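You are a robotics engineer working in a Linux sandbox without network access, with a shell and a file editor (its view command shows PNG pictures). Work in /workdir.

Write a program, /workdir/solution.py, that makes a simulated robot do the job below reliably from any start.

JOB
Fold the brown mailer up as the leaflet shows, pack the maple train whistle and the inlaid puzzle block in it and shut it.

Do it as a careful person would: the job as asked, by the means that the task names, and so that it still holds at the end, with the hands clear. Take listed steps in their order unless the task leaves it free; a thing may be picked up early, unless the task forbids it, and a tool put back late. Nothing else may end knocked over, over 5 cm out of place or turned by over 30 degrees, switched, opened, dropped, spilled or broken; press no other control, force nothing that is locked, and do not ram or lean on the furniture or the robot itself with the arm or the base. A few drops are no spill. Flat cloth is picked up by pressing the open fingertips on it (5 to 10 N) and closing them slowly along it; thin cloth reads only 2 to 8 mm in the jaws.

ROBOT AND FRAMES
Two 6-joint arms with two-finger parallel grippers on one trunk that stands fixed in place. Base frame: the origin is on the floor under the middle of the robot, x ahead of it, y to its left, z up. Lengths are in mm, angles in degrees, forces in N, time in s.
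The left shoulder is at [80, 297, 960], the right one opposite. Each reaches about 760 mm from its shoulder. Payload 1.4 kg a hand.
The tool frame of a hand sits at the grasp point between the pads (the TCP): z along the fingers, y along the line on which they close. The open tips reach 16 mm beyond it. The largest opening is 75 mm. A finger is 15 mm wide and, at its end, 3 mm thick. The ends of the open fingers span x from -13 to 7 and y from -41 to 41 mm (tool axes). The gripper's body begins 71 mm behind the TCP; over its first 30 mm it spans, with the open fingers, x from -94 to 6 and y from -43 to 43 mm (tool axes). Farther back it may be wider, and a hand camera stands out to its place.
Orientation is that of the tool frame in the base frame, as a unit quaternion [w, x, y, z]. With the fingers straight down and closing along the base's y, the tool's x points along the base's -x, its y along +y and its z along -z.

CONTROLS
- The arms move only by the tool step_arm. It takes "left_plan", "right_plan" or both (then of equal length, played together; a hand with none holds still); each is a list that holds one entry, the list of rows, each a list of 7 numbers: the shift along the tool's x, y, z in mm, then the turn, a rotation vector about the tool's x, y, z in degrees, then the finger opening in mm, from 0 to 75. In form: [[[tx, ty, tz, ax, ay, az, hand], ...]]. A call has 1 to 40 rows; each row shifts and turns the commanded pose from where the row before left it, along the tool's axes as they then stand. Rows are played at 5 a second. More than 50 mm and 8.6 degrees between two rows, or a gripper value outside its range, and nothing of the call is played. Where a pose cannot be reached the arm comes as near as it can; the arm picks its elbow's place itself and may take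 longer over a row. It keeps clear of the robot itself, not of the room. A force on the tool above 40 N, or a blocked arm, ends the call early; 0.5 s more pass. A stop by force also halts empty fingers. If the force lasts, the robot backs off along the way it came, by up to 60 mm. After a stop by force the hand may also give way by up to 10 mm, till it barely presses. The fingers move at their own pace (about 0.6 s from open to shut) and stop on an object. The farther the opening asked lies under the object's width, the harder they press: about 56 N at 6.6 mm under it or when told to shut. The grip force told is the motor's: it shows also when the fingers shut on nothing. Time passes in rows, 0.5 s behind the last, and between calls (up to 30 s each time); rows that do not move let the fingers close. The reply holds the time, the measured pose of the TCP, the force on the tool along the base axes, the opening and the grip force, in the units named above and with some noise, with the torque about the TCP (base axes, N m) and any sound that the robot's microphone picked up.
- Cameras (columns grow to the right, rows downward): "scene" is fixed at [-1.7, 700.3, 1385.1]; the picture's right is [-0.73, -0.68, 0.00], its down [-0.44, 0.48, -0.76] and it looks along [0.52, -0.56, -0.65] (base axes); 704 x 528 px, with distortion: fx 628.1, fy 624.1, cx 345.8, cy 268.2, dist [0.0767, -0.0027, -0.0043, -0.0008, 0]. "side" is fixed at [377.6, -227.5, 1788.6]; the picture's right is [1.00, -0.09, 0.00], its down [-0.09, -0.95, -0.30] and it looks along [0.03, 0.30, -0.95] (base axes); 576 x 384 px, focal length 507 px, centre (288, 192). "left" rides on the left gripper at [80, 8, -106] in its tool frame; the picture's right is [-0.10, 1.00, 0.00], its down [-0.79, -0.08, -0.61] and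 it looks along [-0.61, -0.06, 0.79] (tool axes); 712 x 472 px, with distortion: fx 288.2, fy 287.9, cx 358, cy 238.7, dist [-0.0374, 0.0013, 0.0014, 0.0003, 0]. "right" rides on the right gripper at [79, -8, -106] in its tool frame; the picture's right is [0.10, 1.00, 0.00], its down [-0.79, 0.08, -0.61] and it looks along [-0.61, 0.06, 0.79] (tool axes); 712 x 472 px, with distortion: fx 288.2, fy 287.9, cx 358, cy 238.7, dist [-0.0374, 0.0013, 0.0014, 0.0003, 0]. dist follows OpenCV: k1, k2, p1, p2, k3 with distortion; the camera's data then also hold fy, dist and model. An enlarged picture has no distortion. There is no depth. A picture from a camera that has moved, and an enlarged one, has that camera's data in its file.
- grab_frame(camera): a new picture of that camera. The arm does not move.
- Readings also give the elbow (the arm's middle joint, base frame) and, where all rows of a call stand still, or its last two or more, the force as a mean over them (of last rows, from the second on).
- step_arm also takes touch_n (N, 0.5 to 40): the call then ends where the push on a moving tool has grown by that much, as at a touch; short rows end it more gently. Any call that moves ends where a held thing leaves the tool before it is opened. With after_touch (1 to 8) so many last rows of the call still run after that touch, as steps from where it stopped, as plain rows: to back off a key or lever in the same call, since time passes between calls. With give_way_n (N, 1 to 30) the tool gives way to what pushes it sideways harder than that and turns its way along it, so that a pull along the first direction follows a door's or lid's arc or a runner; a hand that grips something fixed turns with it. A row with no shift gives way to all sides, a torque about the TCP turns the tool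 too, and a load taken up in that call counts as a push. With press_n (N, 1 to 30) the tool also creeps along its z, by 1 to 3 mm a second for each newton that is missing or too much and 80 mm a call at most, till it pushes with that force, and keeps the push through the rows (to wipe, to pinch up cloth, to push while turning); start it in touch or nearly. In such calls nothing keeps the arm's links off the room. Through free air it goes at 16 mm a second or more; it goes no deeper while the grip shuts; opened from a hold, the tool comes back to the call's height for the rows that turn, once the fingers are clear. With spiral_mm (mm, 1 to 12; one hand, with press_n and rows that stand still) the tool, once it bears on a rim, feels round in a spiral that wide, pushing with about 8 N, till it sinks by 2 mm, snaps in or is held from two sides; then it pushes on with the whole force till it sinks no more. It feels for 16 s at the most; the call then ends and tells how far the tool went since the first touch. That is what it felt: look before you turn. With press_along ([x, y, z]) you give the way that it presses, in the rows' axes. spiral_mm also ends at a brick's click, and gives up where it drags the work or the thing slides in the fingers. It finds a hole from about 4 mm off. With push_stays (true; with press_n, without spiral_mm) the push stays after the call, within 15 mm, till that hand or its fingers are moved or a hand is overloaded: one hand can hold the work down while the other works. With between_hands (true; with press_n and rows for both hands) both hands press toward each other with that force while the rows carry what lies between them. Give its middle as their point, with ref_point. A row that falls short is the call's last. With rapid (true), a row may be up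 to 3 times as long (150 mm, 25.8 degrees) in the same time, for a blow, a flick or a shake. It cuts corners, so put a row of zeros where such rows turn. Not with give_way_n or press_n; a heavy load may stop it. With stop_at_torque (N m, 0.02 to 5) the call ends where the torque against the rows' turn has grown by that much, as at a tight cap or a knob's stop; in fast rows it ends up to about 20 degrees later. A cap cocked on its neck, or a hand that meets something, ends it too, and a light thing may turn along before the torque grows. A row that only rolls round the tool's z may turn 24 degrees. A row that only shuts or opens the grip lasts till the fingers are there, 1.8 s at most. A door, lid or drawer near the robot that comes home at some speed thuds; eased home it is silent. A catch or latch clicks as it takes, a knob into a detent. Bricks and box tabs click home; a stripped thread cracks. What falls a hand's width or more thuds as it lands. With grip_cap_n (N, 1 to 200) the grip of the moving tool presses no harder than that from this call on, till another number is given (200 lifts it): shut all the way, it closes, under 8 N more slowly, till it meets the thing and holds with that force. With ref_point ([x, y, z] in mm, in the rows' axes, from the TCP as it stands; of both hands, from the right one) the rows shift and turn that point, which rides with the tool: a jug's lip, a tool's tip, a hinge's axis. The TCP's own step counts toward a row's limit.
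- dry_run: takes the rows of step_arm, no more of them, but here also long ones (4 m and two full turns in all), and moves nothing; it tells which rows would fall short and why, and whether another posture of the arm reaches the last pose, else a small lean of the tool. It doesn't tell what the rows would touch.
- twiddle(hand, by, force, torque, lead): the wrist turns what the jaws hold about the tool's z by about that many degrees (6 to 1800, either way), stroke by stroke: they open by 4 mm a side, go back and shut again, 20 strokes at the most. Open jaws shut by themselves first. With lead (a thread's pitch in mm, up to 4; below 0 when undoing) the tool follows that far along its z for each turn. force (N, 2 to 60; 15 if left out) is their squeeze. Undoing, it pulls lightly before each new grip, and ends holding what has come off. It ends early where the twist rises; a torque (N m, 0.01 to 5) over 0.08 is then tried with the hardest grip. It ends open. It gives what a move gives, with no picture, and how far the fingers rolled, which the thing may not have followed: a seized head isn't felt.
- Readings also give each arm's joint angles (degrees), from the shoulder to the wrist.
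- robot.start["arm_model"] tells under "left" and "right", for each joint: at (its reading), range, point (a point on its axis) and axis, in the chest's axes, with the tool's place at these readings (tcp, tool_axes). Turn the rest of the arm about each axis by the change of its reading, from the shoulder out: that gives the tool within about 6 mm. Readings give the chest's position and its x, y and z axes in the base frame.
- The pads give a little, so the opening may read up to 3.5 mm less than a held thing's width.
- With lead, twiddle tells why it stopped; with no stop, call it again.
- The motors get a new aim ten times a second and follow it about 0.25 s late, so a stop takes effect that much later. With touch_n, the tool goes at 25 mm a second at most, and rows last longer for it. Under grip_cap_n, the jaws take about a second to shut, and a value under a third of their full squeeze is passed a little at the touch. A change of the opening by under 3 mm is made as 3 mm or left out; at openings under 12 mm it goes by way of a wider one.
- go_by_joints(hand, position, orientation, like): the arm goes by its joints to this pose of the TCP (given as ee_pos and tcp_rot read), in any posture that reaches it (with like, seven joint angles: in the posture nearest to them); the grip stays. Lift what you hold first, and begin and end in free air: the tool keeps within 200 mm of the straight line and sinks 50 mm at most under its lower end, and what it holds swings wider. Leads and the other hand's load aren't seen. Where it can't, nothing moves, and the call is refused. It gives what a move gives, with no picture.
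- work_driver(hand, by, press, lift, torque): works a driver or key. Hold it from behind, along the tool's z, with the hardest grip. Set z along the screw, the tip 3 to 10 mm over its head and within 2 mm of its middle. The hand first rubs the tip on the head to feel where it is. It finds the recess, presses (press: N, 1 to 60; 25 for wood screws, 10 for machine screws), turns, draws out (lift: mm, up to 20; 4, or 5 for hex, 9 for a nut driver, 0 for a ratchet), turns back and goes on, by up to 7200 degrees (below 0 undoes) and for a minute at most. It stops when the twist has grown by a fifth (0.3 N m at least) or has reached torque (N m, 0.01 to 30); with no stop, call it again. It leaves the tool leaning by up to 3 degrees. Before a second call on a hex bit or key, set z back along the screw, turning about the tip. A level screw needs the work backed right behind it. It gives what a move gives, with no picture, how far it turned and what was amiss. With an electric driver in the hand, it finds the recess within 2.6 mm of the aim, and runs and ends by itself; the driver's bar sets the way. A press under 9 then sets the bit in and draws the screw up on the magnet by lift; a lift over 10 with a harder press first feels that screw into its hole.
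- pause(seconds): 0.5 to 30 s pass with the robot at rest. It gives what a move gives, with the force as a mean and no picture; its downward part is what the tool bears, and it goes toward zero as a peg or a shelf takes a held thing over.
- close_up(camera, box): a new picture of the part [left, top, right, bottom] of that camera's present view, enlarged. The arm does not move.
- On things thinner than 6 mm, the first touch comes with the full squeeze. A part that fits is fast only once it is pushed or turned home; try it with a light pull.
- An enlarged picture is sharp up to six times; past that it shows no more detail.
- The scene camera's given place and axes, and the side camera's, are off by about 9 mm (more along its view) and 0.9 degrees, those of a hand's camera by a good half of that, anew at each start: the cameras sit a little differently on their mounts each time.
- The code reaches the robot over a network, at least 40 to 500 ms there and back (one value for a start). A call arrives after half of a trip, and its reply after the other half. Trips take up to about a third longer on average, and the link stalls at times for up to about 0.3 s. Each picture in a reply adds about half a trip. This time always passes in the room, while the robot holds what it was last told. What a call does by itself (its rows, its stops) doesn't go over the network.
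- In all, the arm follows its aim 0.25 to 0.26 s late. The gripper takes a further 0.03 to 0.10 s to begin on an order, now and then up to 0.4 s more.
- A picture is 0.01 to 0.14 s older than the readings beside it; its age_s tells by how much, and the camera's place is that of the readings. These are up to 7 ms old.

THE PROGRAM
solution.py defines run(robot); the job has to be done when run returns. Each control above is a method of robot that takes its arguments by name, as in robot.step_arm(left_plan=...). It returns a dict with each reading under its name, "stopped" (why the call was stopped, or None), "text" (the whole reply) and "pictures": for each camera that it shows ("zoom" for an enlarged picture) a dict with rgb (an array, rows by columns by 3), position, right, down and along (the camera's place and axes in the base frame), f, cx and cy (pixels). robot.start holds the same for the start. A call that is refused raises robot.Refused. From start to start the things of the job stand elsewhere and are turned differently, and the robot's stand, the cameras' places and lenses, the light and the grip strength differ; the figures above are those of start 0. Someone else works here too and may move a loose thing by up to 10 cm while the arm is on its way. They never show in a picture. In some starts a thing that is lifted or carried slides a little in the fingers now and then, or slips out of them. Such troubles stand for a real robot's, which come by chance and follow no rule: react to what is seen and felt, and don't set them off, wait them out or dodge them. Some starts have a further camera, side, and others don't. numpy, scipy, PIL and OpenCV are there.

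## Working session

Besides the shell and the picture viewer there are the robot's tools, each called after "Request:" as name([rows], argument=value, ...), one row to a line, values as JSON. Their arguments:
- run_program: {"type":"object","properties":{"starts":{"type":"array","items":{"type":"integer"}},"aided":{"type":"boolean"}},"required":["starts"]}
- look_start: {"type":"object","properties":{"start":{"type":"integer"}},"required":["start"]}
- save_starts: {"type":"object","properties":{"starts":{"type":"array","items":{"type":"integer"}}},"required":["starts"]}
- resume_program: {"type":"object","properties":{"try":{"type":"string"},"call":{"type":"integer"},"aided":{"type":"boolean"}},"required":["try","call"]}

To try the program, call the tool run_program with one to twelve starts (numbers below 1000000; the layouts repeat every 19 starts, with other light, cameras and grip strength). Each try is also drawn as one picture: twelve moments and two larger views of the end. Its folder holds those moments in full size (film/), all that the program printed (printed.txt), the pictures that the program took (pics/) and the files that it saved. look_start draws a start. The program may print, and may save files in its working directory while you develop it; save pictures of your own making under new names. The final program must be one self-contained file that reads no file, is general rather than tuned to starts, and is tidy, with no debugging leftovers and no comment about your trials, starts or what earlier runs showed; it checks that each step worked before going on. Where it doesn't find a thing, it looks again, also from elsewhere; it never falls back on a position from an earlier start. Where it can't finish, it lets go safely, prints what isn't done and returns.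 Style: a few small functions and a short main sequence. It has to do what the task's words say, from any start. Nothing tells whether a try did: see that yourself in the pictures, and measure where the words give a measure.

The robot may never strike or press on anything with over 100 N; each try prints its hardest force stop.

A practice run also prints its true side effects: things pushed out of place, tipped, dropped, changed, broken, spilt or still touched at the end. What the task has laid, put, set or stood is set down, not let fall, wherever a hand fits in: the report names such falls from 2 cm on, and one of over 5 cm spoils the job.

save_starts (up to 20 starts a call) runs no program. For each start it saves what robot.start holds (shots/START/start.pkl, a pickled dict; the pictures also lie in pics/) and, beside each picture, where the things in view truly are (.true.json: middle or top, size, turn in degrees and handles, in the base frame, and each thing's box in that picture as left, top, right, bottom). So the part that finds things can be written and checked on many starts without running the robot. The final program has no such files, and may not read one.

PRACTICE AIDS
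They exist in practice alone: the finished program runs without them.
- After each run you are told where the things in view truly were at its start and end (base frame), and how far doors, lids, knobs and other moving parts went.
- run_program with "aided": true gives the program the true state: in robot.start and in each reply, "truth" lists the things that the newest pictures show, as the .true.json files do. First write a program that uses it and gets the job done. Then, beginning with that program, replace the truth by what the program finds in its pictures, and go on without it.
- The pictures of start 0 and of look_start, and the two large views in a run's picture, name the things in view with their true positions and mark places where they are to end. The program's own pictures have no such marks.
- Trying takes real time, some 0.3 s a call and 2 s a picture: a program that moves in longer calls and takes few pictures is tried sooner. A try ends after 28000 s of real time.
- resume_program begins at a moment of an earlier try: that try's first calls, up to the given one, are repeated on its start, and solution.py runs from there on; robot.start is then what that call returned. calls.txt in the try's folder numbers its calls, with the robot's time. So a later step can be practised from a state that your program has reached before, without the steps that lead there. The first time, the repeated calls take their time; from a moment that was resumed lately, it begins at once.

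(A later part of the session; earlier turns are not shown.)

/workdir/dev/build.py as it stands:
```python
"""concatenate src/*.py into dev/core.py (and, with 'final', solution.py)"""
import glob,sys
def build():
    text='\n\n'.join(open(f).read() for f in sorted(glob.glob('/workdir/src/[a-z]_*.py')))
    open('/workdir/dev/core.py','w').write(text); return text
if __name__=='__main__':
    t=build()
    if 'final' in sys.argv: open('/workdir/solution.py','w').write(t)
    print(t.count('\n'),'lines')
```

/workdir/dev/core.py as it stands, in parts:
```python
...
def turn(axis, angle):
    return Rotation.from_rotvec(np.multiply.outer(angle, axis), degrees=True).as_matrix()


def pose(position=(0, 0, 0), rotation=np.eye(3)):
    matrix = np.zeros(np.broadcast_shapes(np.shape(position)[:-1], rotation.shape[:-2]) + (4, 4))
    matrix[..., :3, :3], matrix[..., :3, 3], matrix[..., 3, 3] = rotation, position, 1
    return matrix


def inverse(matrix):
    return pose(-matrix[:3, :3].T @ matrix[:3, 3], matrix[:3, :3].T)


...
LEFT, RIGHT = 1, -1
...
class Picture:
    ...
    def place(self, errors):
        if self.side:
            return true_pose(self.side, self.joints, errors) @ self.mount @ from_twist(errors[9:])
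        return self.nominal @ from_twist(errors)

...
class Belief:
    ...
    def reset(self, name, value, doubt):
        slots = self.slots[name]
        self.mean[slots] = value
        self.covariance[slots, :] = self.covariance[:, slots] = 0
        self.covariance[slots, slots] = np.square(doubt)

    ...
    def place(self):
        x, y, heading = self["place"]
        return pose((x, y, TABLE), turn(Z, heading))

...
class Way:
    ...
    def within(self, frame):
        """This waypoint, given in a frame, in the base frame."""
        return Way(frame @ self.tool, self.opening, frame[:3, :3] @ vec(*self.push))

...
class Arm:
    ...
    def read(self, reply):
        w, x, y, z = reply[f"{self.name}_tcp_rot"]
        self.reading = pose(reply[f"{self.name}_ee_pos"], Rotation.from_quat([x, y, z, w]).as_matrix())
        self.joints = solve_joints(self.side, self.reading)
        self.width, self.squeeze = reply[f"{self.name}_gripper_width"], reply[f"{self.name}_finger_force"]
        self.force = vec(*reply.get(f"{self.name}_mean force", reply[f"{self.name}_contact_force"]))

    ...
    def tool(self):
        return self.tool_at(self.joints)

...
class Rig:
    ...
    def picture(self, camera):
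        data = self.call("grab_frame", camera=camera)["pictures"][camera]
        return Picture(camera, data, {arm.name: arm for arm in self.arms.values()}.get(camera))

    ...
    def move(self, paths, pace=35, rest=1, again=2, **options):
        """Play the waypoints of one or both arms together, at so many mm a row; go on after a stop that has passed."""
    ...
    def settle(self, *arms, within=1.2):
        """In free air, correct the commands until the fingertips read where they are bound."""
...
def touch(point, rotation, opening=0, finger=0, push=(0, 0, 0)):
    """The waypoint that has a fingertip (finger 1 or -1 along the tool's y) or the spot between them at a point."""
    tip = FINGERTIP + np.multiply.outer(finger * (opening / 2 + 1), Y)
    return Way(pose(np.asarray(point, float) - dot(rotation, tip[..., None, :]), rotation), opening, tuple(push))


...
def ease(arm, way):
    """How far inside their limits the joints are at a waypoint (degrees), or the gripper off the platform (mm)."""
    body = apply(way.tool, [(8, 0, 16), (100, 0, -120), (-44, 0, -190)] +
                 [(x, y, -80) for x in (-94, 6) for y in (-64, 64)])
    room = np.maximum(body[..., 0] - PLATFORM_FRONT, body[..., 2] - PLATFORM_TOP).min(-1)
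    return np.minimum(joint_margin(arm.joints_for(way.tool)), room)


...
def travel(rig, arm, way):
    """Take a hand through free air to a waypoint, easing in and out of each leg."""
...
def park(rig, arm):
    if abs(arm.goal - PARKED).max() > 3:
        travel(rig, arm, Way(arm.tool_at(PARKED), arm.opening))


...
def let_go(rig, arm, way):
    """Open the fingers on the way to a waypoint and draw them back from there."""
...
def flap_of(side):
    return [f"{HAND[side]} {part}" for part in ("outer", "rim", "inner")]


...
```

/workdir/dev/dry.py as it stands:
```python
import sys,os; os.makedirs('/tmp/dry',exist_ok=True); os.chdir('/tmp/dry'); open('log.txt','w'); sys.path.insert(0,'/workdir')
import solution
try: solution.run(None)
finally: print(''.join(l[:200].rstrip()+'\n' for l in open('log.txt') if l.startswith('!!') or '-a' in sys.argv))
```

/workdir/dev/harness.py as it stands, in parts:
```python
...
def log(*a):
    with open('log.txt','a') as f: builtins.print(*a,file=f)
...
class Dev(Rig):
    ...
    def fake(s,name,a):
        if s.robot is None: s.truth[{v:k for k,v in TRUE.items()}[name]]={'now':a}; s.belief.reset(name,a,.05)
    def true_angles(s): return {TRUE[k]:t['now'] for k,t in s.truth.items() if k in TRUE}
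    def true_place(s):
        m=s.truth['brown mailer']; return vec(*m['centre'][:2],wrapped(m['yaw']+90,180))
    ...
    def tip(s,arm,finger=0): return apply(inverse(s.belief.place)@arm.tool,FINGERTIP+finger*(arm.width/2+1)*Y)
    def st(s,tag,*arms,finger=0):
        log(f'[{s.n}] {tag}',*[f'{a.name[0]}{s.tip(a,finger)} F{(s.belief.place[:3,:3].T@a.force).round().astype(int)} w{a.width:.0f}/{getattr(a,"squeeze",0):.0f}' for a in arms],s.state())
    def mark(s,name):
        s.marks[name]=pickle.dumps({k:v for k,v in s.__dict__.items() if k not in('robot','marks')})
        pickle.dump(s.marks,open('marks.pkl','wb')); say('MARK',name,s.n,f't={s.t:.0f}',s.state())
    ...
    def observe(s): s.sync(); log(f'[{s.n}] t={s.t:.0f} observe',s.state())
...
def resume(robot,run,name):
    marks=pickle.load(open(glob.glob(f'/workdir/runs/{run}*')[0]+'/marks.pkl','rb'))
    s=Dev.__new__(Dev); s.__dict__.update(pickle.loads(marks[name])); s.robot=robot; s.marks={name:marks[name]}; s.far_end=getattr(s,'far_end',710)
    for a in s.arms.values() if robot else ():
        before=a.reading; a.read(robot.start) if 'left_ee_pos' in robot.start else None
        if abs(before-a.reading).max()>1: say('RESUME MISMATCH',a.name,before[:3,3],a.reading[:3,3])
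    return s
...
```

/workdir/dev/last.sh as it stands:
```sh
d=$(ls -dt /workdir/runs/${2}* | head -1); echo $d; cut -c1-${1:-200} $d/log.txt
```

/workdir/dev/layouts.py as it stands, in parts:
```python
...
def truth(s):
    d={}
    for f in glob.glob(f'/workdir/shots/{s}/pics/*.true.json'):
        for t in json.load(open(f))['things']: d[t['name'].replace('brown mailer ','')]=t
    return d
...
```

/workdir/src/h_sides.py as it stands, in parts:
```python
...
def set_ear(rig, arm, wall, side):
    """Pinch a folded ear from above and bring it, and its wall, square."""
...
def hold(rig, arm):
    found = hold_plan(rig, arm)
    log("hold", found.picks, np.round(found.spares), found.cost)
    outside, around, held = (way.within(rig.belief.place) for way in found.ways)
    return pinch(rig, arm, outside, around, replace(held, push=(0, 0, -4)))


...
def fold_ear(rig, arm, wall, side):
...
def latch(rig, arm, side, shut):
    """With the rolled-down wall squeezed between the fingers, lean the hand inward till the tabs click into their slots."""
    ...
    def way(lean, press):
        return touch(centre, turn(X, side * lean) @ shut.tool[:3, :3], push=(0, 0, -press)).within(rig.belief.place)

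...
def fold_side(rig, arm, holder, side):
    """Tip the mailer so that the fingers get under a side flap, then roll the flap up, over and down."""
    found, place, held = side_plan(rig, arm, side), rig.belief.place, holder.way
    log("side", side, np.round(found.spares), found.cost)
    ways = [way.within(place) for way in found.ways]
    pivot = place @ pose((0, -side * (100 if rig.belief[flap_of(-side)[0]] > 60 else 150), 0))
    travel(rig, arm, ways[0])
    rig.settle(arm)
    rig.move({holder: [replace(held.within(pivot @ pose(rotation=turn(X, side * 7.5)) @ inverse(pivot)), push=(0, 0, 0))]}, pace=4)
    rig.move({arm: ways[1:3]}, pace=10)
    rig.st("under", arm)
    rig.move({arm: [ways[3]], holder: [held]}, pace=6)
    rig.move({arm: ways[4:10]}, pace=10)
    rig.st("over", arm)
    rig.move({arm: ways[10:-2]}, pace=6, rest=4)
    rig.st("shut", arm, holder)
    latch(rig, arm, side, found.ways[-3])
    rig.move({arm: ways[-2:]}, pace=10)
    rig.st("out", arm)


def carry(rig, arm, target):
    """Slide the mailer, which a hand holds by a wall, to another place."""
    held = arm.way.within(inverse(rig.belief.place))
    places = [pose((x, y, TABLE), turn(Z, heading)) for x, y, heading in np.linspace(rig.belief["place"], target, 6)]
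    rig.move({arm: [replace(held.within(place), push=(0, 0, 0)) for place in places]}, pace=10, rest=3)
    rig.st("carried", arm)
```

```bash
cd /workdir; python3 - <<'E'
s=open('src/h_sides.py').read()
s=s.replace('''    latch(rig, arm, side, found.ways[-3])
    rig.move({arm: ways[-2:]}, pace=10)
''','''    let_go(rig, holder, holder.way)
    park(rig, holder)
    rig.mark("squeezed")
    if side == RIGHT:
        carry(rig, arm, (rig.belief["place"][0], 120, 3))
    latch(rig, arm, side, found.ways[-3])
    rig.move({arm: [way.within(rig.belief.place) for way in found.ways[-2:]]}, pace=10)
''')
s=s.replace('''    rig.st("carried", arm)''','''    rig.belief.reset("place", target, (6, 6, 3))
    rig.st("carried", arm)''')
open('src/h_sides.py','w').write(s)
E
cd dev; python3 build.py; cd ..
cat > solution.py <<'E'
import sys; sys.path.insert(0,'/workdir/dev')
from plan import *
def run(robot):
    rig=resume(robot,'050','side'); L,R=rig.left,rig.right
    park(rig,L); rig.observe()
    carry(rig,R,(380,185,2))
    if robot is None: rig.truth['brown mailer']['centre']=[380,185,741]; rig.truth['brown mailer']['yaw']=-88
    let_go(rig,R,R.way); park(rig,R); rig.observe()
    hold(rig,L); rig.observe(); rig.mark('held')
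    fold_ear(rig,R,'back',-1); rig.fake('right back ear',90); rig.observe()
    set_ear(rig,R,'back',-1); rig.observe(); rig.mark('set')
    fold_side(rig,R,L,-1); rig.observe(); rig.mark('side')
    park(rig,R); rig.observe(); rig.picture('scene'); rig.mark('open')
E
python3 dev/dry.py
```

```text
1172 lines
MARK held 250 t=781 F=89 B=88 lid=-1 LO=90 LT=79 LI=100 Lf=90 Lb=90 RT=1 RI=2 Rf=79 Rb=-1 | [380. 185.   2.] z741 t0
MARK set 260 t=781 F=89 B=88 lid=-1 LO=90 LT=79 LI=100 Lf=90 Lb=90 RT=1 RI=2 Rf=79 Rb=90 | [380. 185.   2.] z741 t0
MARK squeezed 270 t=781 F=89 B=88 lid=-1 LO=90 LT=79 LI=100 Lf=90 Lb=90 RT=1 RI=2 Rf=79 Rb=90 | [380. 185.   2.] z741 t0
MARK side 280 t=781 F=89 B=88 lid=-1 LO=90 LT=79 LI=100 Lf=90 Lb=90 RT=1 RI=2 Rf=79 Rb=90 | [380. 185.   2.] z741 t0
MARK open 281 t=781 F=89 B=88 lid=-1 LO=90 LT=79 LI=100 Lf=90 Lb=90 RT=1 RI=2 Rf=79 Rb=90 | [380. 185.   2.] z741 t0
```

Request:
resume_program(try="050", call=238, aided=true)

```text
refused: try: one of 039_start9, 040_start9, 041_start9, 042_start9, 043_start9, 044_start9, 045_start9, 046_start9, 047_start9, 048_start9, 049_start9, 050_start9
```

```bash
cd /workdir; sh dev/last.sh 170 | grep -v come
```

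```text
/workdir/runs/050_start9
[229] 0 8 real -0.4 l[-5.4 93.6 10. ] F[-4  0  9] w8/49 F=88 B=84 LO=90 LT=70 LI=110 Lf=90 Lb=90 RO=1 RT=1 RI=2 Rf=79 Rb=-1 | [420. 184.  14.] z742 t0
[230] -4 10 real 2.4 l[-6.5 92.3  9.7] F[-3  4 11] w9/51 F=88 B=84 LO=90 LT=71 LI=109 Lf=90 Lb=90 RO=1 RT=1 RI=2 Rf=79 Rb=-1 | [420. 184.  14.] z741 t0
[231] -8 12 real 4.4 l[-6.3 91.3  9.4] F[-5 10 14] w9/52 F=88 B=84 LO=90 LT=74 LI=107 Lf=90 Lb=90 RO=1 RT=1 RI=2 Rf=79 Rb=-1 | [421. 183.  14.] z741 t0
[232] -12 14 real 5.5 l[-2.2 85.5  8.9] F[-1 13 15] w11/53 F=89 B=84 LO=90 LT=76 LI=104 Lf=90 Lb=90 RT=1 RI=2 Rf=79 Rb=-1 | [426. 179.  13.] z741 t0
   >> 233 heard: click, click
[233] -16 16 real 9.2 l[-2.7 85.9  8.3] F[-4 15 18] w14/53 F=89 B=84 LO=90 LT=81 LI=100 Lf=90 Lb=90 RT=1 RI=2 Rf=79 Rb=-1 | [427. 178.  13.] z741 t0
[234] -20 16 real 13.0 l[-2.4 87.3  7.5] F[-4 15 19] w18/53 F=89 B=84 LO=90 LT=82 LI=98 Lf=90 Lb=90 RT=1 RI=2 Rf=79 Rb=-1 | [427. 177.  13.] z741 t0
[235] -24 16 real 16.7 l[-2.7 88.1  7.3] F[-4 16 20] w22/53 F=89 B=84 LO=90 LT=84 LI=96 Lf=90 Lb=90 RT=1 RI=2 Rf=79 Rb=-1 | [427. 177.  13.] z741 t0
[236] -10 10 real 4.7 l[-2.6 84.4  8.2] F[2 7 7] w10/52 F=89 B=84 LO=90 LT=82 LI=98 Lf=90 Lb=90 RT=1 RI=2 Rf=79 Rb=-1 | [427. 177.  14.] z741 t0
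[237] 0 4 real -0.1 l[-6.1 92.1  8.8] F[ 2 -2  1] w8/45 F=89 B=86 LO=90 LT=80 LI=100 Lf=90 Lb=90 RT=1 RI=2 Rf=79 Rb=-1 | [421. 183.  14.] z742 t0
[238] out l[-7.3 92.2 84.7] F[ 1 -2 -2] w27/0 F=89 B=88 lid=-1 LO=90 LT=79 LI=100 Lf=90 Lb=90 RT=1 RI=2 Rf=79 Rb=-1 | [421. 183.  14.] z742 t0
MARK side 238 t=781 F=89 B=88 lid=-1 LO=90 LT=79 LI=100 Lf=90 Lb=90 RT=1 RI=2 Rf=79 Rb=-1 | [421. 183.  14.] z742 t0
```

Request:
resume_program(try="050_start9", call=238, aided=true)

```text
start 9: the program ran to its end; ended at 947 s after 54 calls; force stops 0; side effects: none; picture: runs/051_start9/film.png
truly, at the start (base frame, mm): brown mailer middle [409.0, 166.0, 741.0], turned -82.0 degrees; maple train whistle middle [441.0, -247.0, 752.0], turned -82.0 degrees; brown mailer inside top [413.0, 167.0, 743.0], turned -82.0 degrees; inlaid puzzle block middle [528.0, -239.0, 752.0], turned -89.0 degrees; brown mailer front wall middle [322.0, 154.0, 741.0], turned to 0.0 degrees (shut 90.0, open 0.0); brown mailer right front ear middle [340.0, 34.0, 741.0], turned to -0.0 degrees (shut 90.0, open 0.0); brown mailer left front ear middle [305.0, 274.0, 741.0], turned to -0.0 degrees (shut 90.0, open 0.0); brown mailer right outer wall middle [427.0, 40.0, 741.0], turned to -0.0 degrees (shut 90.0, open 0.0); brown mailer right wall top middle [432.0, 7.0, 741.0], turned to 0.0 degrees (shut 90.0, open 0.0); brown mailer left outer wall middle [390.0, 293.0, 741.0], turned to -0.0 degrees (shut 90.0, open 0.0); brown mailer back wall middle [497.0, 179.0, 741.0], turned to -0.0 degrees (shut 90.0, open 0.0); brown mailer right inner wall middle [437.0, -25.0, 741.0], turned to 0.0 degrees (shut 90.0, open 0.0); brown mailer left wall top middle [386.0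, 326.0, 741.0], turned to 0.0 degrees (shut 90.0, open 0.0); brown mailer right back ear middle [513.0, 59.0, 741.0], turned to 0.0 degrees (shut 90.0, open 0.0); brown mailer left inner wall middle [381.0, 357.0, 741.0], turned to 0.0 degrees (shut 90.0, open 0.0); brown mailer left back ear middle [478.0, 299.0, 741.0], turned to 0.0 degrees (shut 90.0, open 0.0)
truly, at the end (base frame, mm): brown mailer middle [378.0, 126.0, 741.0], turned -88.0 degrees; maple train whistle middle [441.0, -247.0, 752.0], turned -82.0 degrees; brown mailer inside top [382.0, 126.0, 743.0], turned -88.0 degrees; inlaid puzzle block middle [528.0, -239.0, 752.0], turned -89.0 degrees; brown mailer left lid wing middle [437.0, 237.0, 859.0], turned to 0.1 degrees (shut 90.0, open 0.0); brown mailer left wall top middle [374.0, 221.0, 801.0], turned to 78.3 degrees (shut 90.0, open 0.0); brown mailer left front ear middle [340.0, 220.0, 771.0], turned to 89.5 degrees (shut 90.0, open 0.0); brown mailer left outer wall middle [374.0, 225.0, 771.0], turned to 89.6 degrees (shut 90.0, open 0.0); brown mailer left inner wall middle [374.0, 218.0, 773.0], turned to 100.9 degrees (shut 90.0, open 0.0); brown mailer tuck flap middle [445.0, 129.0, 941.0], turned to -0.0 degrees (shut 90.0, open 0.0); brown mailer front wall middle [318.0, 124.0, 771.0], turned to 88.0 degrees (shut 90.0, open 0.0); brown mailer lid middle [441.0, 129.0, 858.0], turned to -0.5 degrees (shut 90.0, open 0.0)
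truly, parts that move: brown mailer front wall turns from 90 (shut) to 0 (open) degrees: 0 at the start, 0 to 88.9 on the way, 88 at the end; brown mailer right front ear turns from 90 (shut) to 0 (open) degrees: -0 at the start, -0 to 90.4 on the way, 89.5 at the end; brown mailer left front ear turns from 90 (shut) to 0 (open) degrees: -0 at the start, -0 to 90 on the way, 89.5 at the end; brown mailer right outer wall turns from 90 (shut) to 0 (open) degrees: -0 at the start, -0 to 90.5 on the way, 89.7 at the end; brown mailer right wall top turns from 90 (shut) to 0 (open) degrees: 0 at the start, 0 to 79 on the way, 77.3 at the end; brown mailer left outer wall turns from 90 (shut) to 0 (open) degrees: -0 at the start, -0 to 90.5 on the way, 89.6 at the end; brown mailer back wall turns from 90 (shut) to 0 (open) degrees: -0 at the start, -0 to 91.3 on the way, 88.2 at the end; brown mailer right inner wall turns from 90 (shut) to 0 (open) degrees: 0 at the start, 0 to 107.3 on the way, 101.9 at the end
MARK held 249 t=819 F=89 B=88 lid=-1 LO=90 LT=79 LI=100 Lf=90 Lb=90 RT=1 RI=1 Rf=79 | [376. 190.   3.] z742 t1
MARK set 269 t=884 F=88 B=88 lid=-1 LO=90 LT=78 LI=101 Lf=90 Lb=90 RT=1 RI=1 Rf=79 Rb=89 | [374. 190.   3.] z742 t0
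MARK squeezed 280 t=920 F=88 B=88 LO=90 LT=78 LI=101 Lf=90 Lb=90 RO=90 RT=73 RI=107 Rf=90 Rb=90 | [378. 194.   3.] z742 t0
MARK side 290 t=940 F=88 B=88 LO=90 LT=78 LI=101 Lf=90 Lb=90 RO=90 RT=77 RI=102 Rf=90 Rb=90 | [378. 126.   2.] z741 t0
MARK open 292 t=947 F=88 B=88 LO=90 LT=78 LI=101 Lf=90 Lb=90 RO=90 RT=77 RI=102 Rf=90 Rb=90 | [378. 126.   2.] z741 t0
```

```bash
cd /workdir; sh dev/last.sh 170 | grep -v come | sed 's/LO=90 LT=79 LI=100 Lf=90 Lb=90//'
```

```text
/workdir/runs/051_start9
[239] t=786 observe F=89 B=88 lid=-1  RT=1 RI=2 Rf=79 | [421. 183.  14.] z742 t0
[240] carried r[-60.9 -29.8  26.5] F[ 3  3 -2] w2/53 F=89 B=88 lid=-1  RO=1 RT=1 RI=2 Rf=79 | [379. 190.   3.] z742 t0
[242] away r[-59.4 -60.8  61. ] F[0 2 0] w32/0 F=89 B=88 lid=-1  RT=1 RI=1 Rf=79 | [379. 189.   2.] z741 t0
[244] t=803 observe F=89 B=88 lid=-1  RT=1 RI=1 Rf=79 | [379. 189.   2.] z741 t0
hold [np.int64(66), np.int64(66), np.int64(66)] [13. 13. 11.] 0.4128749082867547
[248] around l[-59.1  32.7  33.7] F[0 0 1] w32/0 F=89 B=88 lid=-1  RT=1 RI=1 Rf=79 | [379. 189.   2.] z741 t0
[249] shut l[-64.2  33.3  31.1] F[2 1 0] w2/53 F=89 B=88 lid=-1  RT=1 RI=1 Rf=79 | [376. 190.   3.] z742 t1
[249] t=819 observe F=89 B=88 lid=-1  RT=1 RI=1 Rf=79 | [376. 190.   3.] z742 t1
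MARK held 249 t=819 F=89 B=88 lid=-1  RT=1 RI=1 Rf=79 | [376. 190.   3.] z742 t1
ear back -1 [22. 16. 23. 24. 23. 17.  7.  6.  4. 14. 28.] 5.008897071516476
[255] half r[  20.1 -105.8   22.4] F[ 2 -1 -2] w0/39 F=89 B=88 lid=-1  RT=1 RI=1 Rf=79 Rb=78 | [373. 189.   2.] z742 t0
[257] swept r[ 35.7 -64.3  22.4] F[-2 -2  0] w0/38 F=89 B=88 lid=-1  RT=1 RI=1 Rf=79 Rb=151 | [374. 190.   3.] z742 t1
[258] clear r[  -7.  -138.2   58.8] F[ 1  2 -1] w0/38 F=89 B=88 lid=-1  RT=1 RI=1 Rf=79 Rb=90 | [374. 190.   3.] z742 t1
[258] t=861 observe F=89 B=88 lid=-1  RT=1 RI=1 Rf=79 Rb=90 | [374. 190.   3.] z742 t1
set 20 [10.  8.  7.  2.  8.] 0.8317661033741648
[264] around r[ 34.6 -96.5  30.1] F[-2 -3  1] w32/0 F=89 B=88 lid=-1  RT=1 RI=1 Rf=79 Rb=90 | [374. 190.   3.] z742 t0
[265] shut r[ 36.  -96.5  30.6] F[-2 -2  1] w2/53 F=89 B=88 lid=-1  RT=1 RI=1 Rf=79 Rb=90 | [374. 190.   3.] z742 t0
[266] beyond r[ 33.1 -95.3  30.6] F[2 2 1] w2/53 F=89 B=91 lid=-1  RT=1 RI=1 Rf=79 Rb=89 | [374. 190.   3.] z742 t1
[269] away r[  4.  -93.2  62.1] F[ 1  3 -1] w32/0 F=88 B=88 lid=-1 LO=90 LT=78 LI=101 Lf=90 Lb=90 RT=1 RI=1 Rf=79 Rb=89 | [374. 190.   3.] z742 t0
[269] t=884 observe F=88 B=88 lid=-1 LO=90 LT=78 LI=101 Lf=90 Lb=90 RT=1 RI=1 Rf=79 Rb=89 | [374. 190.   3.] z742 t0
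MARK set 269 t=884 F=88 B=88 lid=-1 LO=90 LT=78 LI=101 Lf=90 Lb=90 RT=1 RI=1 Rf=79 Rb=89 | [374. 190.   3.] z742 t0
side -1 [26. 18. 23. 39. 50. 28. 20. 14. 16. 14. 13. 12. 11. 11. 10. 11. 15.] 2.6717564914657927
[273] under r[  -1.8 -208.2   13. ] F[-2 -1  2] w0/40 F=88 B=88 LO=90 LT=78 LI=101 Lf=90 Lb=90 RT=1 RI=1 Rf=79 Rb=89 | [376. 191.   2.] z755 t7
[275] over r[ -4.1 -77.2  58.1] F[-1 -2  3] w57/1 F=88 B=88 LO=90 LT=78 LI=101 Lf=90 Lb=90 RO=90 RT=72 RI=12 Rf=90 Rb=90 | [377. 193.   3.] z741 t0
[276] shut r[ -1.9 -92.7  15. ] F[2 4 2] w8/53 l[-57.8  36.5  30.8] F[0 1 1] w2/54 F=88 B=88 LO=90 LT=78 LI=101 Lf=90 Lb=90 RO=90 RT=73 RI=107 Rf=90 Rb=90 | [378. 194.   
[278] away l[-58.6  67.   64.1] F[ 1  0 -1] w32/0 F=88 B=88 LO=90 LT=78 LI=101 Lf=90 Lb=90 RO=90 RT=73 RI=107 Rf=90 Rb=90 | [378. 194.   3.] z742 t0
MARK squeezed 280 t=920 F=88 B=88 LO=90 LT=78 LI=101 Lf=90 Lb=90 RO=90 RT=73 RI=107 Rf=90 Rb=90 | [378. 194.   3.] z742 t0
[281] carried r[ -2.9 -86.3  13.9] F[1 3 1] w8/53 F=88 B=88 LO=90 LT=78 LI=101 Lf=90 Lb=90 RO=90 RT=73 RI=107 Rf=90 Rb=90 | [377. 131.   3.] z744 t2
[282] lean 0 r[ -4.3 -86.4  13.4] F[1 2 8] w8/53 F=88 B=88 LO=90 LT=78 LI=101 Lf=90 Lb=90 RO=90 RT=73 RI=107 Rf=90 Rb=90 | [376. 131.   3.] z744 t2
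[283] lean 4 r[ -5.9 -85.3  13.4] F[-3 -5 12] w8/53 F=88 B=88 LO=90 LT=78 LI=101 Lf=90 Lb=90 RO=90 RT=74 RI=106 Rf=90 Rb=90 | [376. 131.   3.] z741 t0
[284] lean 8 r[ -3.3 -80.1  13.4] F[-4 -6 13] w9/54 F=88 B=88 LO=90 LT=78 LI=101 Lf=90 Lb=90 RO=90 RT=76 RI=104 Rf=90 Rb=90 | [380. 137.   3.] z741 t0
[285] lean 12 r[ -0.1 -69.9  13.3] F[-3 -6 16] w9/53 F=88 B=88 LO=90 LT=78 LI=101 Lf=90 Lb=90 RO=90 RT=77 RI=104 Rf=90 Rb=90 | [384. 148.   2.] z741 t0
[286] lean 16 r[  2.1 -58.4  13.3] F[-1 -6 17] w9/53 F=88 B=88 LO=90 LT=78 LI=101 Lf=90 Lb=90 RO=90 RT=77 RI=103 Rf=90 Rb=90 | [388. 161.   1.] z741 t0
[287] lean 20 r[  4.7 -46.4  13.4] F[-2 -6 18] w9/53 F=88 B=88 LO=90 LT=78 LI=101 Lf=90 Lb=90 RO=90 RT=78 RI=102 Rf=90 Rb=90 | [391. 173.   1.] z741 t0
[288] lean 24 r[  7.1 -32.4  13.5] F[-2 -7 18] w10/52 F=88 B=88 LO=90 LT=78 LI=101 Lf=90 Lb=90 RO=90 RT=79 RI=101 Rf=90 Rb=90 | [393. 188.   0.] z741 t0
[290] out r[ -6.6 -97.1  80.5] F[ 0  0 -2] w27/0 F=88 B=88 LO=90 LT=78 LI=101 Lf=90 Lb=90 RO=90 RT=77 RI=102 Rf=90 Rb=90 | [378. 126.   2.] z741 t0
[290] t=940 observe F=88 B=88 LO=90 LT=78 LI=101 Lf=90 Lb=90 RO=90 RT=77 RI=102 Rf=90 Rb=90 | [378. 126.   2.] z741 t0
MARK side 290 t=940 F=88 B=88 LO=90 LT=78 LI=101 Lf=90 Lb=90 RO=90 RT=77 RI=102 Rf=90 Rb=90 | [378. 126.   2.] z741 t0
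[291] t=947 observe F=88 B=88 LO=90 LT=78 LI=101 Lf=90 Lb=90 RO=90 RT=77 RI=102 Rf=90 Rb=90 | [378. 126.   2.] z741 t0
MARK open 292 t=947 F=88 B=88 LO=90 LT=78 LI=101 Lf=90 Lb=90 RO=90 RT=77 RI=102 Rf=90 Rb=90 | [378. 126.   2.] z741 t0
```

```bash
cd /workdir; cat > solution.py <<'E'
import sys; sys.path.insert(0,'/workdir/dev')
from plan import *
def run(robot):
    rig=resume(robot,'051','open'); L,R=rig.left,rig.right
    def st(tag,arm): a=rig.true_angles(); log(f'[{rig.n}]',tag,rig.tip(arm),(rig.belief.place[:3,:3].T@arm.force).round(),f'w{arm.width:.0f}/{arm.squeeze:.0f} real {np.degrees((inverse(rig.belief.place)@arm.tool)[1,2]):.1f}',*[round(a[k]) for s in (1,-1) for k in flap_of(s)],rig.true_place())
    side=-1; W=R; P=rig.belief.place
    def way(lean,down,w=0,z=44): return touch((-4,side*95,z),turn(X,side*lean)@aim(0,70),w,0,(0,0,-down)).within(P)
    travel(rig,W,way(0,0,28,85)); rig.settle(W); rig.move({W:[way(0,0,28)]},pace=8)
    for lean,down in ((0,0),(0,4),(6,6),(12,8),(18,8),(24,8),(30,8)):
        rig.move({W:[way(lean,down)]},pace=6,rest=4); st(f'{lean} {down}',W)
    rig.move({W:[way(20,3,0),way(20,0,32),way(0,0,32,85)]},pace=10); st('out',W); park(rig,R); rig.observe()
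    side=1; W=L; P=rig.belief.place
    def way(z,down): return touch((0,side*93,z),aim(-90,90)@turn(Y,0),50,0,(0,0,-down)).within(P)
    def way(z,down):
        w=touch((0,side*92.5,z),aim(90,90),50,0,(0,0,-down)); return Way(w.tool@pose((3,0,0)),50,w.push).within(P)
    log(ease(W,way(62,0)))
    travel(rig,W,way(80,0)); rig.settle(W)
    for down in (0,5,10,15,20,25,10,0):
        rig.move({W:[way(63,down)]},pace=5,rest=4); st(f'press {down}',W)
    rig.move({W:[way(90,0)]},pace=10); st('out',W); park(rig,L); rig.observe(); rig.mark('open')
E
python3 dev/dry.py
```

```text
MARK open 314 t=947 F=88 B=88 LO=90 LT=78 LI=101 Lf=90 Lb=90 RO=90 RT=77 RI=102 Rf=90 Rb=90 | [378. 126.   2.] z741 t0
!! reach 300 (-6, 0, 'right', [53.0, 77.0, 24.0, 88.0, 121.0, 44.0])
!! reach 301 (-16, 0, 'right', [54.0, 83.0, 14.0, 97.0, 125.0, 46.0])
```

Request:
resume_program(try="051_start9", call=292, aided=true)

```text
start 9: the program ran to its end; ended at 1007 s after 23 calls; force stops 0; side effects: none; picture: runs/052_start9/film.png
truly, at the start (base frame, mm): brown mailer middle [409.0, 166.0, 741.0], turned -82.0 degrees; maple train whistle middle [441.0, -247.0, 752.0], turned -82.0 degrees; brown mailer inside top [413.0, 167.0, 743.0], turned -82.0 degrees; inlaid puzzle block middle [528.0, -239.0, 752.0], turned -89.0 degrees; brown mailer front wall middle [322.0, 154.0, 741.0], turned to 0.0 degrees (shut 90.0, open 0.0); brown mailer right front ear middle [340.0, 34.0, 741.0], turned to -0.0 degrees (shut 90.0, open 0.0); brown mailer left front ear middle [305.0, 274.0, 741.0], turned to -0.0 degrees (shut 90.0, open 0.0); brown mailer right outer wall middle [427.0, 40.0, 741.0], turned to -0.0 degrees (shut 90.0, open 0.0); brown mailer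 right wall top middle [432.0, 7.0, 741.0], turned to 0.0 degrees (shut 90.0, open 0.0); brown mailer left outer wall middle [390.0, 293.0, 741.0], turned to -0.0 degrees (shut 90.0, open 0.0); brown mailer back wall middle [497.0, 179.0, 741.0], turned to -0.0 degrees (shut 90.0, open 0.0); brown mailer right inner wall middle [437.0, -25.0, 741.0], turned to 0.0 degrees (shut 90.0, open 0.0); brown mailer left wall top middle [386.0, 326.0, 741.0], turned to 0.0 degrees (shut 90.0, open 0.0); brown mailer right back ear middle [513.0, 59.0, 741.0], turned to 0.0 degrees (shut 90.0, open 0.0); brown mailer left inner wall middle [381.0, 357.0, 741.0], turned to 0.0 degrees (shut 90.0, open 0.0); brown mailer left back ear middle [478.0, 299.0, 741.0], turned to 0.0 degrees (shut 90.0, open 0.0)
truly, at the end (base frame, mm): brown mailer middle [383.0, 134.0, 741.0], turned -89.0 degrees; maple train whistle middle [441.0, -247.0, 752.0], turned -82.0 degrees; brown mailer inside top [387.0, 134.0, 743.0], turned -89.0 degrees; inlaid puzzle block middle [528.0, -239.0, 752.0], turned -89.0 degrees; brown mailer left lid wing middle [441.0, 244.0, 859.0], turned to 0.1 degrees (shut 90.0, open 0.0); brown mailer left wall top middle [381.0, 229.0, 801.0], turned to 90.2 degrees (shut 90.0, open 0.0); brown mailer left front ear middle [348.0, 228.0, 770.0], turned to 89.5 degrees (shut 90.0, open 0.0); brown mailer left outer wall middle [381.0, 233.0, 771.0], turned to 89.5 degrees (shut 90.0, open 0.0); brown mailer left inner wall middle [381.0, 226.0, 771.0], turned to 89.1 degrees (shut 90.0, open 0.0); brown mailer tuck flap middle [446.0, 136.0, 941.0], turned to -0.0 degrees (shut 90.0, open 0.0); brown mailer front wall middle [324.0, 133.0, 771.0], turned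 to 89.4 degrees (shut 90.0, open 0.0); brown mailer lid middle [444.0, 136.0, 858.0], turned to -0.5 degrees (shut 90.0, open 0.0)
truly, parts that move: brown mailer front wall turns from 90 (shut) to 0 (open) degrees: 0 at the start, 0 to 89.4 on the way, 89.4 at the end; brown mailer right front ear turns from 90 (shut) to 0 (open) degrees: -0 at the start, -0 to 90.4 on the way, 89.5 at the end; brown mailer left front ear turns from 90 (shut) to 0 (open) degrees: -0 at the start, -0 to 90 on the way, 89.5 at the end; brown mailer right outer wall turns from 90 (shut) to 0 (open) degrees: -0 at the start, -0 to 90.5 on the way, 89.5 at the end; brown mailer right wall top turns from 90 (shut) to 0 (open) degrees: 0 at the start, 0 to 94 on the way, 85.8 at the end; brown mailer left outer wall turns from 90 (shut) to 0 (open) degrees: -0 at the start, -0 to 90.4 on the way, 89.5 at the end; brown mailer back wall turns from 90 (shut) to 0 (open) degrees: -0 at the start, -0 to 91.3 on the way, 89.4 at the end; brown mailer right inner wall turns from 90 (shut) to 0 (open) degrees: 0 at the start, 0 to 107.3 on the way, 93.5 at the end
MARK open 315 t=1007 F=89 B=89 LO=90 LT=90 LI=89 Lf=90 Lb=90 RO=90 RT=86 RI=94 Rf=90 Rb=90 | [383. 134.   1.] z741 t0
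```

```bash
cd /workdir; sh dev/last.sh 170 | grep -v come
```

```text
/workdir/runs/052_start9
[296] 0 0 [ -4.2 -92.4  44.8] [0. 1. 1.] w9/53 real 0.2 90 78 101 90 77 103 [382. 130.   2.]
[297] 0 4 [ -4.3 -92.9  44.2] [-1. -0.  5.] w8/53 real -0.0 90 78 101 90 77 103 [382. 130.   2.]
   >> 298 heard: click, click
[298] 6 6 [ -0.3 -82.8  44.3] [-3. -5.  5.] w9/53 real -2.7 90 78 101 90 80 101 [387. 140.   1.]
[299] 12 8 [  1.2 -72.4  44.1] [-2. -4.  7.] w10/53 real -5.5 90 78 101 90 83 98 [389. 152.   1.]
[300] 18 8 [  2.6 -64.2  44.9] [-0. -2.  7.] w11/53 real -9.3 90 78 101 90 88 92 [390. 161.   1.]
!! reach 301 (-6, 0, 'right', [53.0, 77.0, 24.0, 88.0, 121.0, 44.0])
[301] 24 8 [  2.1 -64.9  44.6] [ 2.  0. 14.] w13/53 real -14.4 90 78 101 90 94 86 [390. 161.   1.]
!! reach 302 (-16, 0, 'right', [54.0, 83.0, 14.0, 97.0, 125.0, 46.0])
[302] 30 8 [  1.9 -67.2  42.2] [-0. -0. 24.] w14/53 real -18.0 90 78 101 90 94 86 [390. 161.   1.]
[303] out [ -3.6 -93.8  83.7] [-0.  2. -0.] w32/0 real -0.1 90 78 101 90 86 94 [383. 134.   1.]
[304] t=983 observe F=89 B=89 LO=90 LT=78 LI=101 Lf=90 Lb=90 RO=90 RT=86 RI=94 Rf=90 Rb=90 | [383. 134.   1.] z741 t0
18.8080461234791
[306] press 0 [ 1.3 90.2 65.1] [-0.  1.  3.] w50/0 real -0.0 90 78 101 90 86 94 [383. 134.   1.]
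[307] press 5 [ 0.8 90.4 64.4] [0. 0. 7.] w50/0 real -0.0 90 78 101 90 86 94 [383. 134.   1.]
[308] press 10 [ 0.6 90.7 63.5] [ 0.  1. 12.] w50/0 real 0.1 90 78 101 90 86 94 [383. 134.   1.]
[309] press 15 [ 0.2 91.5 62.5] [ 1. -0. 16.] w50/0 real 0.0 90 83 96 90 86 94 [383. 134.   1.]
[310] press 20 [-0.8 91.  61.1] [ 2. -0. 20.] w50/0 real 0.1 90 89 91 90 86 94 [383. 134.   1.]
[311] press 25 [-3.6 91.8 59.5] [ 1. -0. 24.] w50/0 real 0.1 90 91 89 90 86 94 [383. 134.   1.]
[312] press 10 [ 0.3 90.  62.1] [ 0.  1. 11.] w50/0 real -0.1 90 91 89 90 86 94 [383. 134.   1.]
[313] press 0 [ 1.5 89.5 63.9] [-0.  1.  3.] w50/0 real -0.3 90 91 89 90 86 94 [383. 134.   1.]
[314] out [-0.1 88.8 89.8] [ 0.  0. -1.] w50/0 real -0.3 90 90 89 90 86 94 [383. 134.   1.]
[315] t=1007 observe F=89 B=89 LO=90 LT=90 LI=89 Lf=90 Lb=90 RO=90 RT=86 RI=94 Rf=90 Rb=90 | [383. 134.   1.] z741 t0
MARK open 315 t=1007 F=89 B=89 LO=90 LT=90 LI=89 Lf=90 Lb=90 RO=90 RT=86 RI=94 Rf=90 Rb=90 | [383. 134.   1.] z741 t0
```

```bash
cd /workdir; cat > solution.py <<'E'
import sys; sys.path.insert(0,'/workdir/dev')
from plan import *
def run(robot):
    rig=resume(robot,'051','squeezed'); L,R=rig.left,rig.right
    def st(tag,arm): a=rig.true_angles(); log(f'[{rig.n}]',tag,rig.tip(arm),(rig.belief.place[:3,:3].T@arm.force).round(),f'w{arm.width:.0f}/{arm.squeeze:.0f} real {np.degrees((inverse(rig.belief.place)@arm.tool)[1,2]):.1f}',*[round(a[k]) for s in (1,-1) for k in flap_of(s)],rig.true_place())
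    side=-1; W=R
    carry(rig,W,(378,120,5)); P=rig.belief.place
    def way(lean,down,w=0,z=44): return touch((-4,side*95,z),turn(X,side*lean)@aim(0,65),w,0,(0,0,-down)).within(P)
    rig.move({W:[way(0,3,0,12)]},pace=6,rest=4); st('down',W)
    rig.move({W:[way(0,0,16,12)]},pace=6,rest=4); st('open',W)
    rig.move({W:[way(0,0,16,42)]},pace=6,rest=4); st('up',W)
    for lean,down in ((0,0),(0,4),(6,6),(12,8),(18,8)):
        rig.move({W:[way(lean,down,0,42)]},pace=6,rest=4); st(f'{lean} {down}',W)
    rig.move({W:[way(12,3,0),way(12,0,32),way(0,0,32,85)]},pace=10); st('out',W); park(rig,R); rig.observe()
E
python3 dev/dry.py
```

```text
(no output)
```

Request:
resume_program(try="051_start9", call=280, aided=true)

```text
start 9: the program ran to its end; ended at 948 s after 11 calls; force stops 0; side effects: none; picture: runs/053_start9/film.png
truly, at the start (base frame, mm): brown mailer middle [409.0, 166.0, 741.0], turned -82.0 degrees; maple train whistle middle [441.0, -247.0, 752.0], turned -82.0 degrees; brown mailer inside top [413.0, 167.0, 743.0], turned -82.0 degrees; inlaid puzzle block middle [528.0, -239.0, 752.0], turned -89.0 degrees; brown mailer front wall middle [322.0, 154.0, 741.0], turned to 0.0 degrees (shut 90.0, open 0.0); brown mailer right front ear middle [340.0, 34.0, 741.0], turned to -0.0 degrees (shut 90.0, open 0.0); brown mailer left front ear middle [305.0, 274.0, 741.0], turned to -0.0 degrees (shut 90.0, open 0.0); brown mailer right outer wall middle [427.0, 40.0, 741.0], turned to -0.0 degrees (shut 90.0, open 0.0); brown mailer right wall top middle [432.0, 7.0, 741.0], turned to 0.0 degrees (shut 90.0, open 0.0); brown mailer left outer wall middle [390.0, 293.0, 741.0], turned to -0.0 degrees (shut 90.0,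 open 0.0); brown mailer back wall middle [497.0, 179.0, 741.0], turned to -0.0 degrees (shut 90.0, open 0.0); brown mailer right inner wall middle [437.0, -25.0, 741.0], turned to 0.0 degrees (shut 90.0, open 0.0); brown mailer left wall top middle [386.0, 326.0, 741.0], turned to 0.0 degrees (shut 90.0, open 0.0); brown mailer right back ear middle [513.0, 59.0, 741.0], turned to 0.0 degrees (shut 90.0, open 0.0); brown mailer left inner wall middle [381.0, 357.0, 741.0], turned to 0.0 degrees (shut 90.0, open 0.0); brown mailer left back ear middle [478.0, 299.0, 741.0], turned to 0.0 degrees (shut 90.0, open 0.0)
truly, at the end (base frame, mm): brown mailer middle [387.0, 135.0, 741.0], turned -84.0 degrees; maple train whistle middle [441.0, -247.0, 752.0], turned -82.0 degrees; brown mailer inside top [391.0, 135.0, 743.0], turned -84.0 degrees; inlaid puzzle block middle [528.0, -239.0, 752.0], turned -89.0 degrees; brown mailer left lid wing middle [436.0, 250.0, 859.0], turned to 0.1 degrees (shut 90.0, open 0.0); brown mailer left wall top middle [377.0, 230.0, 801.0], turned to 78.2 degrees (shut 90.0, open 0.0); brown mailer left front ear middle [344.0, 226.0, 770.0], turned to 89.5 degrees (shut 90.0, open 0.0); brown mailer left outer wall middle [376.0, 233.0, 771.0], turned to 89.6 degrees (shut 90.0, open 0.0); brown mailer left inner wall middle [377.0, 226.0, 773.0], turned to 101.0 degrees (shut 90.0, open 0.0); brown mailer tuck flap middle [450.0, 142.0, 941.0], turned to -0.0 degrees (shut 90.0, open 0.0); brown mailer lid middle [448.0, 142.0, 858.0], turned to -0.2 degrees (shut 90.0, open 0.0); brown mailer front wall middle [328.0, 129.0, 771.0], turned to 89.0 degrees (shut 90.0, open 0.0)
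truly, parts that move: brown mailer front wall turns from 90 (shut) to 0 (open) degrees: 0 at the start, 0 to 89 on the way, 89 at the end; brown mailer right front ear turns from 90 (shut) to 0 (open) degrees: -0 at the start, -0 to 90.4 on the way, 89.5 at the end; brown mailer left front ear turns from 90 (shut) to 0 (open) degrees: -0 at the start, -0 to 89.5 on the way, 89.5 at the end; brown mailer right outer wall turns from 90 (shut) to 0 (open) degrees: -0 at the start, -0 to 90.4 on the way, 89.6 at the end; brown mailer right wall top turns from 90 (shut) to 0 (open) degrees: 0 at the start, 0 to 83.1 on the way, 80.5 at the end; brown mailer left outer wall turns from 90 (shut) to 0 (open) degrees: -0 at the start, -0 to 89.6 on the way, 89.6 at the end; brown mailer back wall turns from 90 (shut) to 0 (open) degrees: -0 at the start, -0 to 91.3 on the way, 89 at the end; brown mailer right inner wall turns from 90 (shut) to 0 (open) degrees: 0 at the start, 0 to 107.3 on the way, 98.7 at the end
```

```bash
cd /workdir; sh dev/last.sh 170 | grep -v come
```

```text
/workdir/runs/053_start9
[281] carried r[ -3.1 -87.6  13.6] F[1 2 0] w8/54 F=88 B=88 LO=90 LT=78 LI=101 Lf=90 Lb=90 RO=90 RT=73 RI=107 Rf=90 Rb=90 | [379. 130.   5.] z744 t1
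[282] down [ -3.1 -88.9  18.1] [-3. -2.  5.] w8/53 real 0.7 90 78 101 90 73 107 [379. 129.   6.]
[283] open [ -4.4 -93.2  17. ] [-1. -1.  1.] w16/0 real 0.4 90 78 101 90 74 105 [382. 126.   6.]
[284] up [ -7.1 -96.8  38.4] [-0.  0. -2.] w16/0 real -0.3 90 78 101 90 75 104 [382. 123.   6.]
[285] 0 0 [ -7.1 -96.5  39.2] [-1. -0. -0.] w9/52 real -0.3 90 78 101 90 75 105 [382. 121.   6.]
[286] 0 4 [ -8.4 -97.   38.9] [-1. -0.  1.] w8/53 real -0.2 90 78 101 90 75 105 [382. 121.   6.]
[287] 6 6 [ -6.1 -84.6  39.1] [-1. -3.  4.] w9/53 real -2.4 90 78 101 90 76 104 [386. 132.   5.]
   >> 288 heard: click, click
[288] 12 8 [ -3.7 -73.2  39.9] [-2. -5.  7.] w9/53 real -5.3 90 78 101 90 79 101 [389. 145.   4.]
[289] 18 8 [ -1.5 -65.5  42.8] [-2. -5.  8.] w10/53 real -8.6 90 78 101 90 83 97 [391. 153.   5.]
[290] out [ -5.7 -95.4  84.6] [2. 3. 0.] w32/0 real -0.1 90 78 101 90 80 99 [387. 135.   6.]
[291] t=948 observe F=89 B=89 LO=90 LT=78 LI=101 Lf=90 Lb=90 RO=90 RT=80 RI=99 Rf=90 Rb=90 | [387. 135.   6.] z741 t0
```

```bash
cd /workdir; cat > solution.py <<'E'
import sys; sys.path.insert(0,'/workdir/dev')
from plan import *
def run(robot):
    rig=resume(robot,'046','shut'); L,R=rig.left,rig.right
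    def st(tag,arm): a=rig.true_angles(); log(f'[{rig.n}]',tag,rig.tip(arm),(rig.belief.place[:3,:3].T@arm.force).round(),f'w{arm.width:.0f}/{arm.squeeze:.0f} real {np.degrees((inverse(rig.belief.place)@arm.tool)[1,2]):.1f}',*[round(a[k]) for k in ['back']+flap_of(1)],rig.true_place())
    side=1; W=L; P=rig.belief.place
    let_go(rig,R,R.way); park(rig,R)
    def way(lean,down,w=0,z=44): return touch((-4,side*95,z),turn(X,side*lean)@aim(0,70),w,0,(0,0,-down)).within(P)
    rig.move({W:[way(0,0,15,10)]},pace=6,rest=4); st('open',W)
    rig.move({W:[way(0,0,15,42)]},pace=6,rest=4); st('up',W)
    for lean,down in ((0,0),(0,4),(6,6),(12,8),(18,8),(24,8),(30,8)):
        rig.move({W:[way(lean,down,0,42)]},pace=6,rest=4); st(f'{lean} {down}',W)
    rig.move({W:[way(18,3,0),way(18,0,32),way(0,0,32,85)]},pace=10); st('out',W); park(rig,L); rig.observe()
E
python3 dev/dry.py
```

```text
(no output)
```

Request:
resume_program(try="046_start9", call=228, aided=true)

```text
start 9: the program ran to its end; ended at 801 s after 15 calls; force stops 0; side effects: none; picture: runs/054_start9/film.png
truly, at the start (base frame, mm): brown mailer middle [409.0, 166.0, 741.0], turned -82.0 degrees; maple train whistle middle [441.0, -247.0, 752.0], turned -82.0 degrees; brown mailer inside top [413.0, 167.0, 743.0], turned -82.0 degrees; inlaid puzzle block middle [528.0, -239.0, 752.0], turned -89.0 degrees; brown mailer front wall middle [322.0, 154.0, 741.0], turned to 0.0 degrees (shut 90.0, open 0.0); brown mailer right front ear middle [340.0, 34.0, 741.0], turned to -0.0 degrees (shut 90.0, open 0.0); brown mailer left front ear middle [305.0, 274.0, 741.0], turned to -0.0 degrees (shut 90.0, open 0.0); brown mailer right outer wall middle [427.0, 40.0, 741.0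], turned to -0.0 degrees (shut 90.0, open 0.0); brown mailer right wall top middle [432.0, 7.0, 741.0], turned to 0.0 degrees (shut 90.0, open 0.0); brown mailer left outer wall middle [390.0, 293.0, 741.0], turned to -0.0 degrees (shut 90.0, open 0.0); brown mailer back wall middle [497.0, 179.0, 741.0], turned to -0.0 degrees (shut 90.0, open 0.0); brown mailer right inner wall middle [437.0, -25.0, 741.0], turned to 0.0 degrees (shut 90.0, open 0.0); brown mailer left wall top middle [386.0, 326.0, 741.0], turned to 0.0 degrees (shut 90.0, open 0.0); brown mailer right back ear middle [513.0, 59.0, 741.0], turned to 0.0 degrees (shut 90.0, open 0.0); brown mailer left inner wall middle [381.0, 357.0, 741.0], turned to 0.0 degrees (shut 90.0, open 0.0); brown mailer left back ear middle [478.0, 299.0, 741.0], turned to 0.0 degrees (shut 90.0, open 0.0)
truly, at the end (base frame, mm): brown mailer middle [308.0, 210.0, 800.0], turned -80.0 degrees; maple train whistle middle [441.0, -247.0, 752.0], turned -82.0 degrees; brown mailer inside top [310.0, 211.0, 796.0], turned -80.0 degrees; inlaid puzzle block middle [528.0, -239.0, 752.0], turned -89.0 degrees; brown mailer left front ear middle [316.0, 308.0, 841.0], turned to 89.5 degrees (shut 90.0, open 0.0); brown mailer left wall top middle [335.0, 351.0, 809.0], turned to 40.1 degrees (shut 90.0, open 0.0); brown mailer left outer wall middle [311.0, 329.0, 804.0], turned to 52.6 degrees (shut 90.0, open 0.0); brown mailer left inner wall middle [353.0, 326.0, 811.0], turned to 65.4 degrees (shut 90.0, open 0.0); brown mailer front wall middle [325.0, 213.0, 866.0], turned to 83.4 degrees (shut 90.0, open 0.0); brown mailer left lid wing middle [416.0, 339.0, 742.0], turned to 0.1 degrees (shut 90.0, open 0.0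); brown mailer back wall middle [347.0, 217.0, 742.0], turned to 79.8 degrees (shut 90.0, open 0.0); brown mailer right front ear middle [348.0, 116.0, 841.0], turned to 78.6 degrees (shut 90.0, open 0.0); brown mailer lid middle [433.0, 231.0, 742.0], turned to 0.1 degrees (shut 90.0, open 0.0); brown mailer right outer wall middle [330.0, 84.0, 800.0], turned to 1.3 degrees (shut 90.0, open 0.0)
truly, parts that move: brown mailer front wall turns from 90 (shut) to 0 (open) degrees: 0 at the start, 0 to 88.6 on the way, 83.4 at the end; brown mailer right front ear turns from 90 (shut) to 0 (open) degrees: -0 at the start, -0 to 78.6 on the way, 78.6 at the end; brown mailer left front ear turns from 90 (shut) to 0 (open) degrees: -0 at the start, -0 to 90 on the way, 89.5 at the end; brown mailer right outer wall turns from 90 (shut) to 0 (open) degrees: -0 at the start, -0.1 to 2.5 on the way, 1.3 at the end; brown mailer right wall top turns from 90 (shut) to 0 (open) degrees: 0 at the start, 0 to 1.2 on the way, 1.2 at the end; brown mailer left outer wall turns from 90 (shut) to 0 (open) degrees: -0 at the start, -0 to 90.5 on the way, 52.6 at the end; brown mailer back wall turns from 90 (shut) to 0 (open) degrees: -0 at the start, -0 to 83.6 on the way, 79.8 at the end; brown mailer right inner wall turns from 90 (shut) to 0 (open) degrees: 0 at the start, 0 to 0 on the way, 0 at the end
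```

```bash
cd /workdir; sh dev/last.sh 170 | grep -v come
```

```text
/workdir/runs/054_start9
[230] away r[-58.1 -65.2  60.6] F[ 4  2 -1] w32/0 F=88 B=84 LO=90 LT=70 LI=110 Lf=90 Lb=90 RO=1 RT=1 RI=2 Rf=79 Rb=-1 | [420. 184.  14.] z742 t0
[233] open [-6.1 92.8 10.3] [-2.  0.  0.] w15/1 real -0.7 83 90 68 106 [419. 186.  14.]
[234] up [-6.9 93.2 41.1] [-0. -1. -2.] w15/1 real -0.7 83 90 68 106 [417. 187.  15.]
[235] 0 0 [-6.3 92.8 42.4] [ 1. -1. -0.] w8/53 real -0.7 83 90 68 112 [416. 183.  14.]
[236] 0 4 [-13.2  95.2  41. ] [-1.  0.  0.] w8/53 real -0.3 83 90 68 112 [409. 183.  14.]
[237] 6 6 [-12.   86.2  36. ] [-2.  2.  3.] w8/54 real 2.7 83 90 69 111 [414. 176.  15.]
[238] 12 8 [-5.6 74.3 36.8] [-3.  3.  6.] w9/53 real 5.4 83 90 71 110 [424. 166.  14.]
[239] 18 8 [ 3.1 59.4 38.4] [-2.  3.  7.] w9/53 real 7.0 83 90 71 109 [437. 153.  14.]
[240] 24 8 [12.6 42.  40.6] [-3.  3.  9.] w9/53 real 9.0 83 90 72 108 [453. 139.  15.]
[241] 30 8 [23.7 26.4 41.8] [-4.  3. 11.] w10/53 real 11.0 83 90 73 108 [471. 126.  17.]
[242] out [-4.8 92.4 86.1] [ 2. -1. -1.] w32/1 real -0.6 82 87 54 87 [411. 194.  15.]
[243] t=801 observe F=83 B=80 LO=53 LT=40 LI=65 Lf=90 Lb=86 RO=1 RT=1 RI=2 Rf=79 Rb=-1 | [308. 210.  10.] z800 t80
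```

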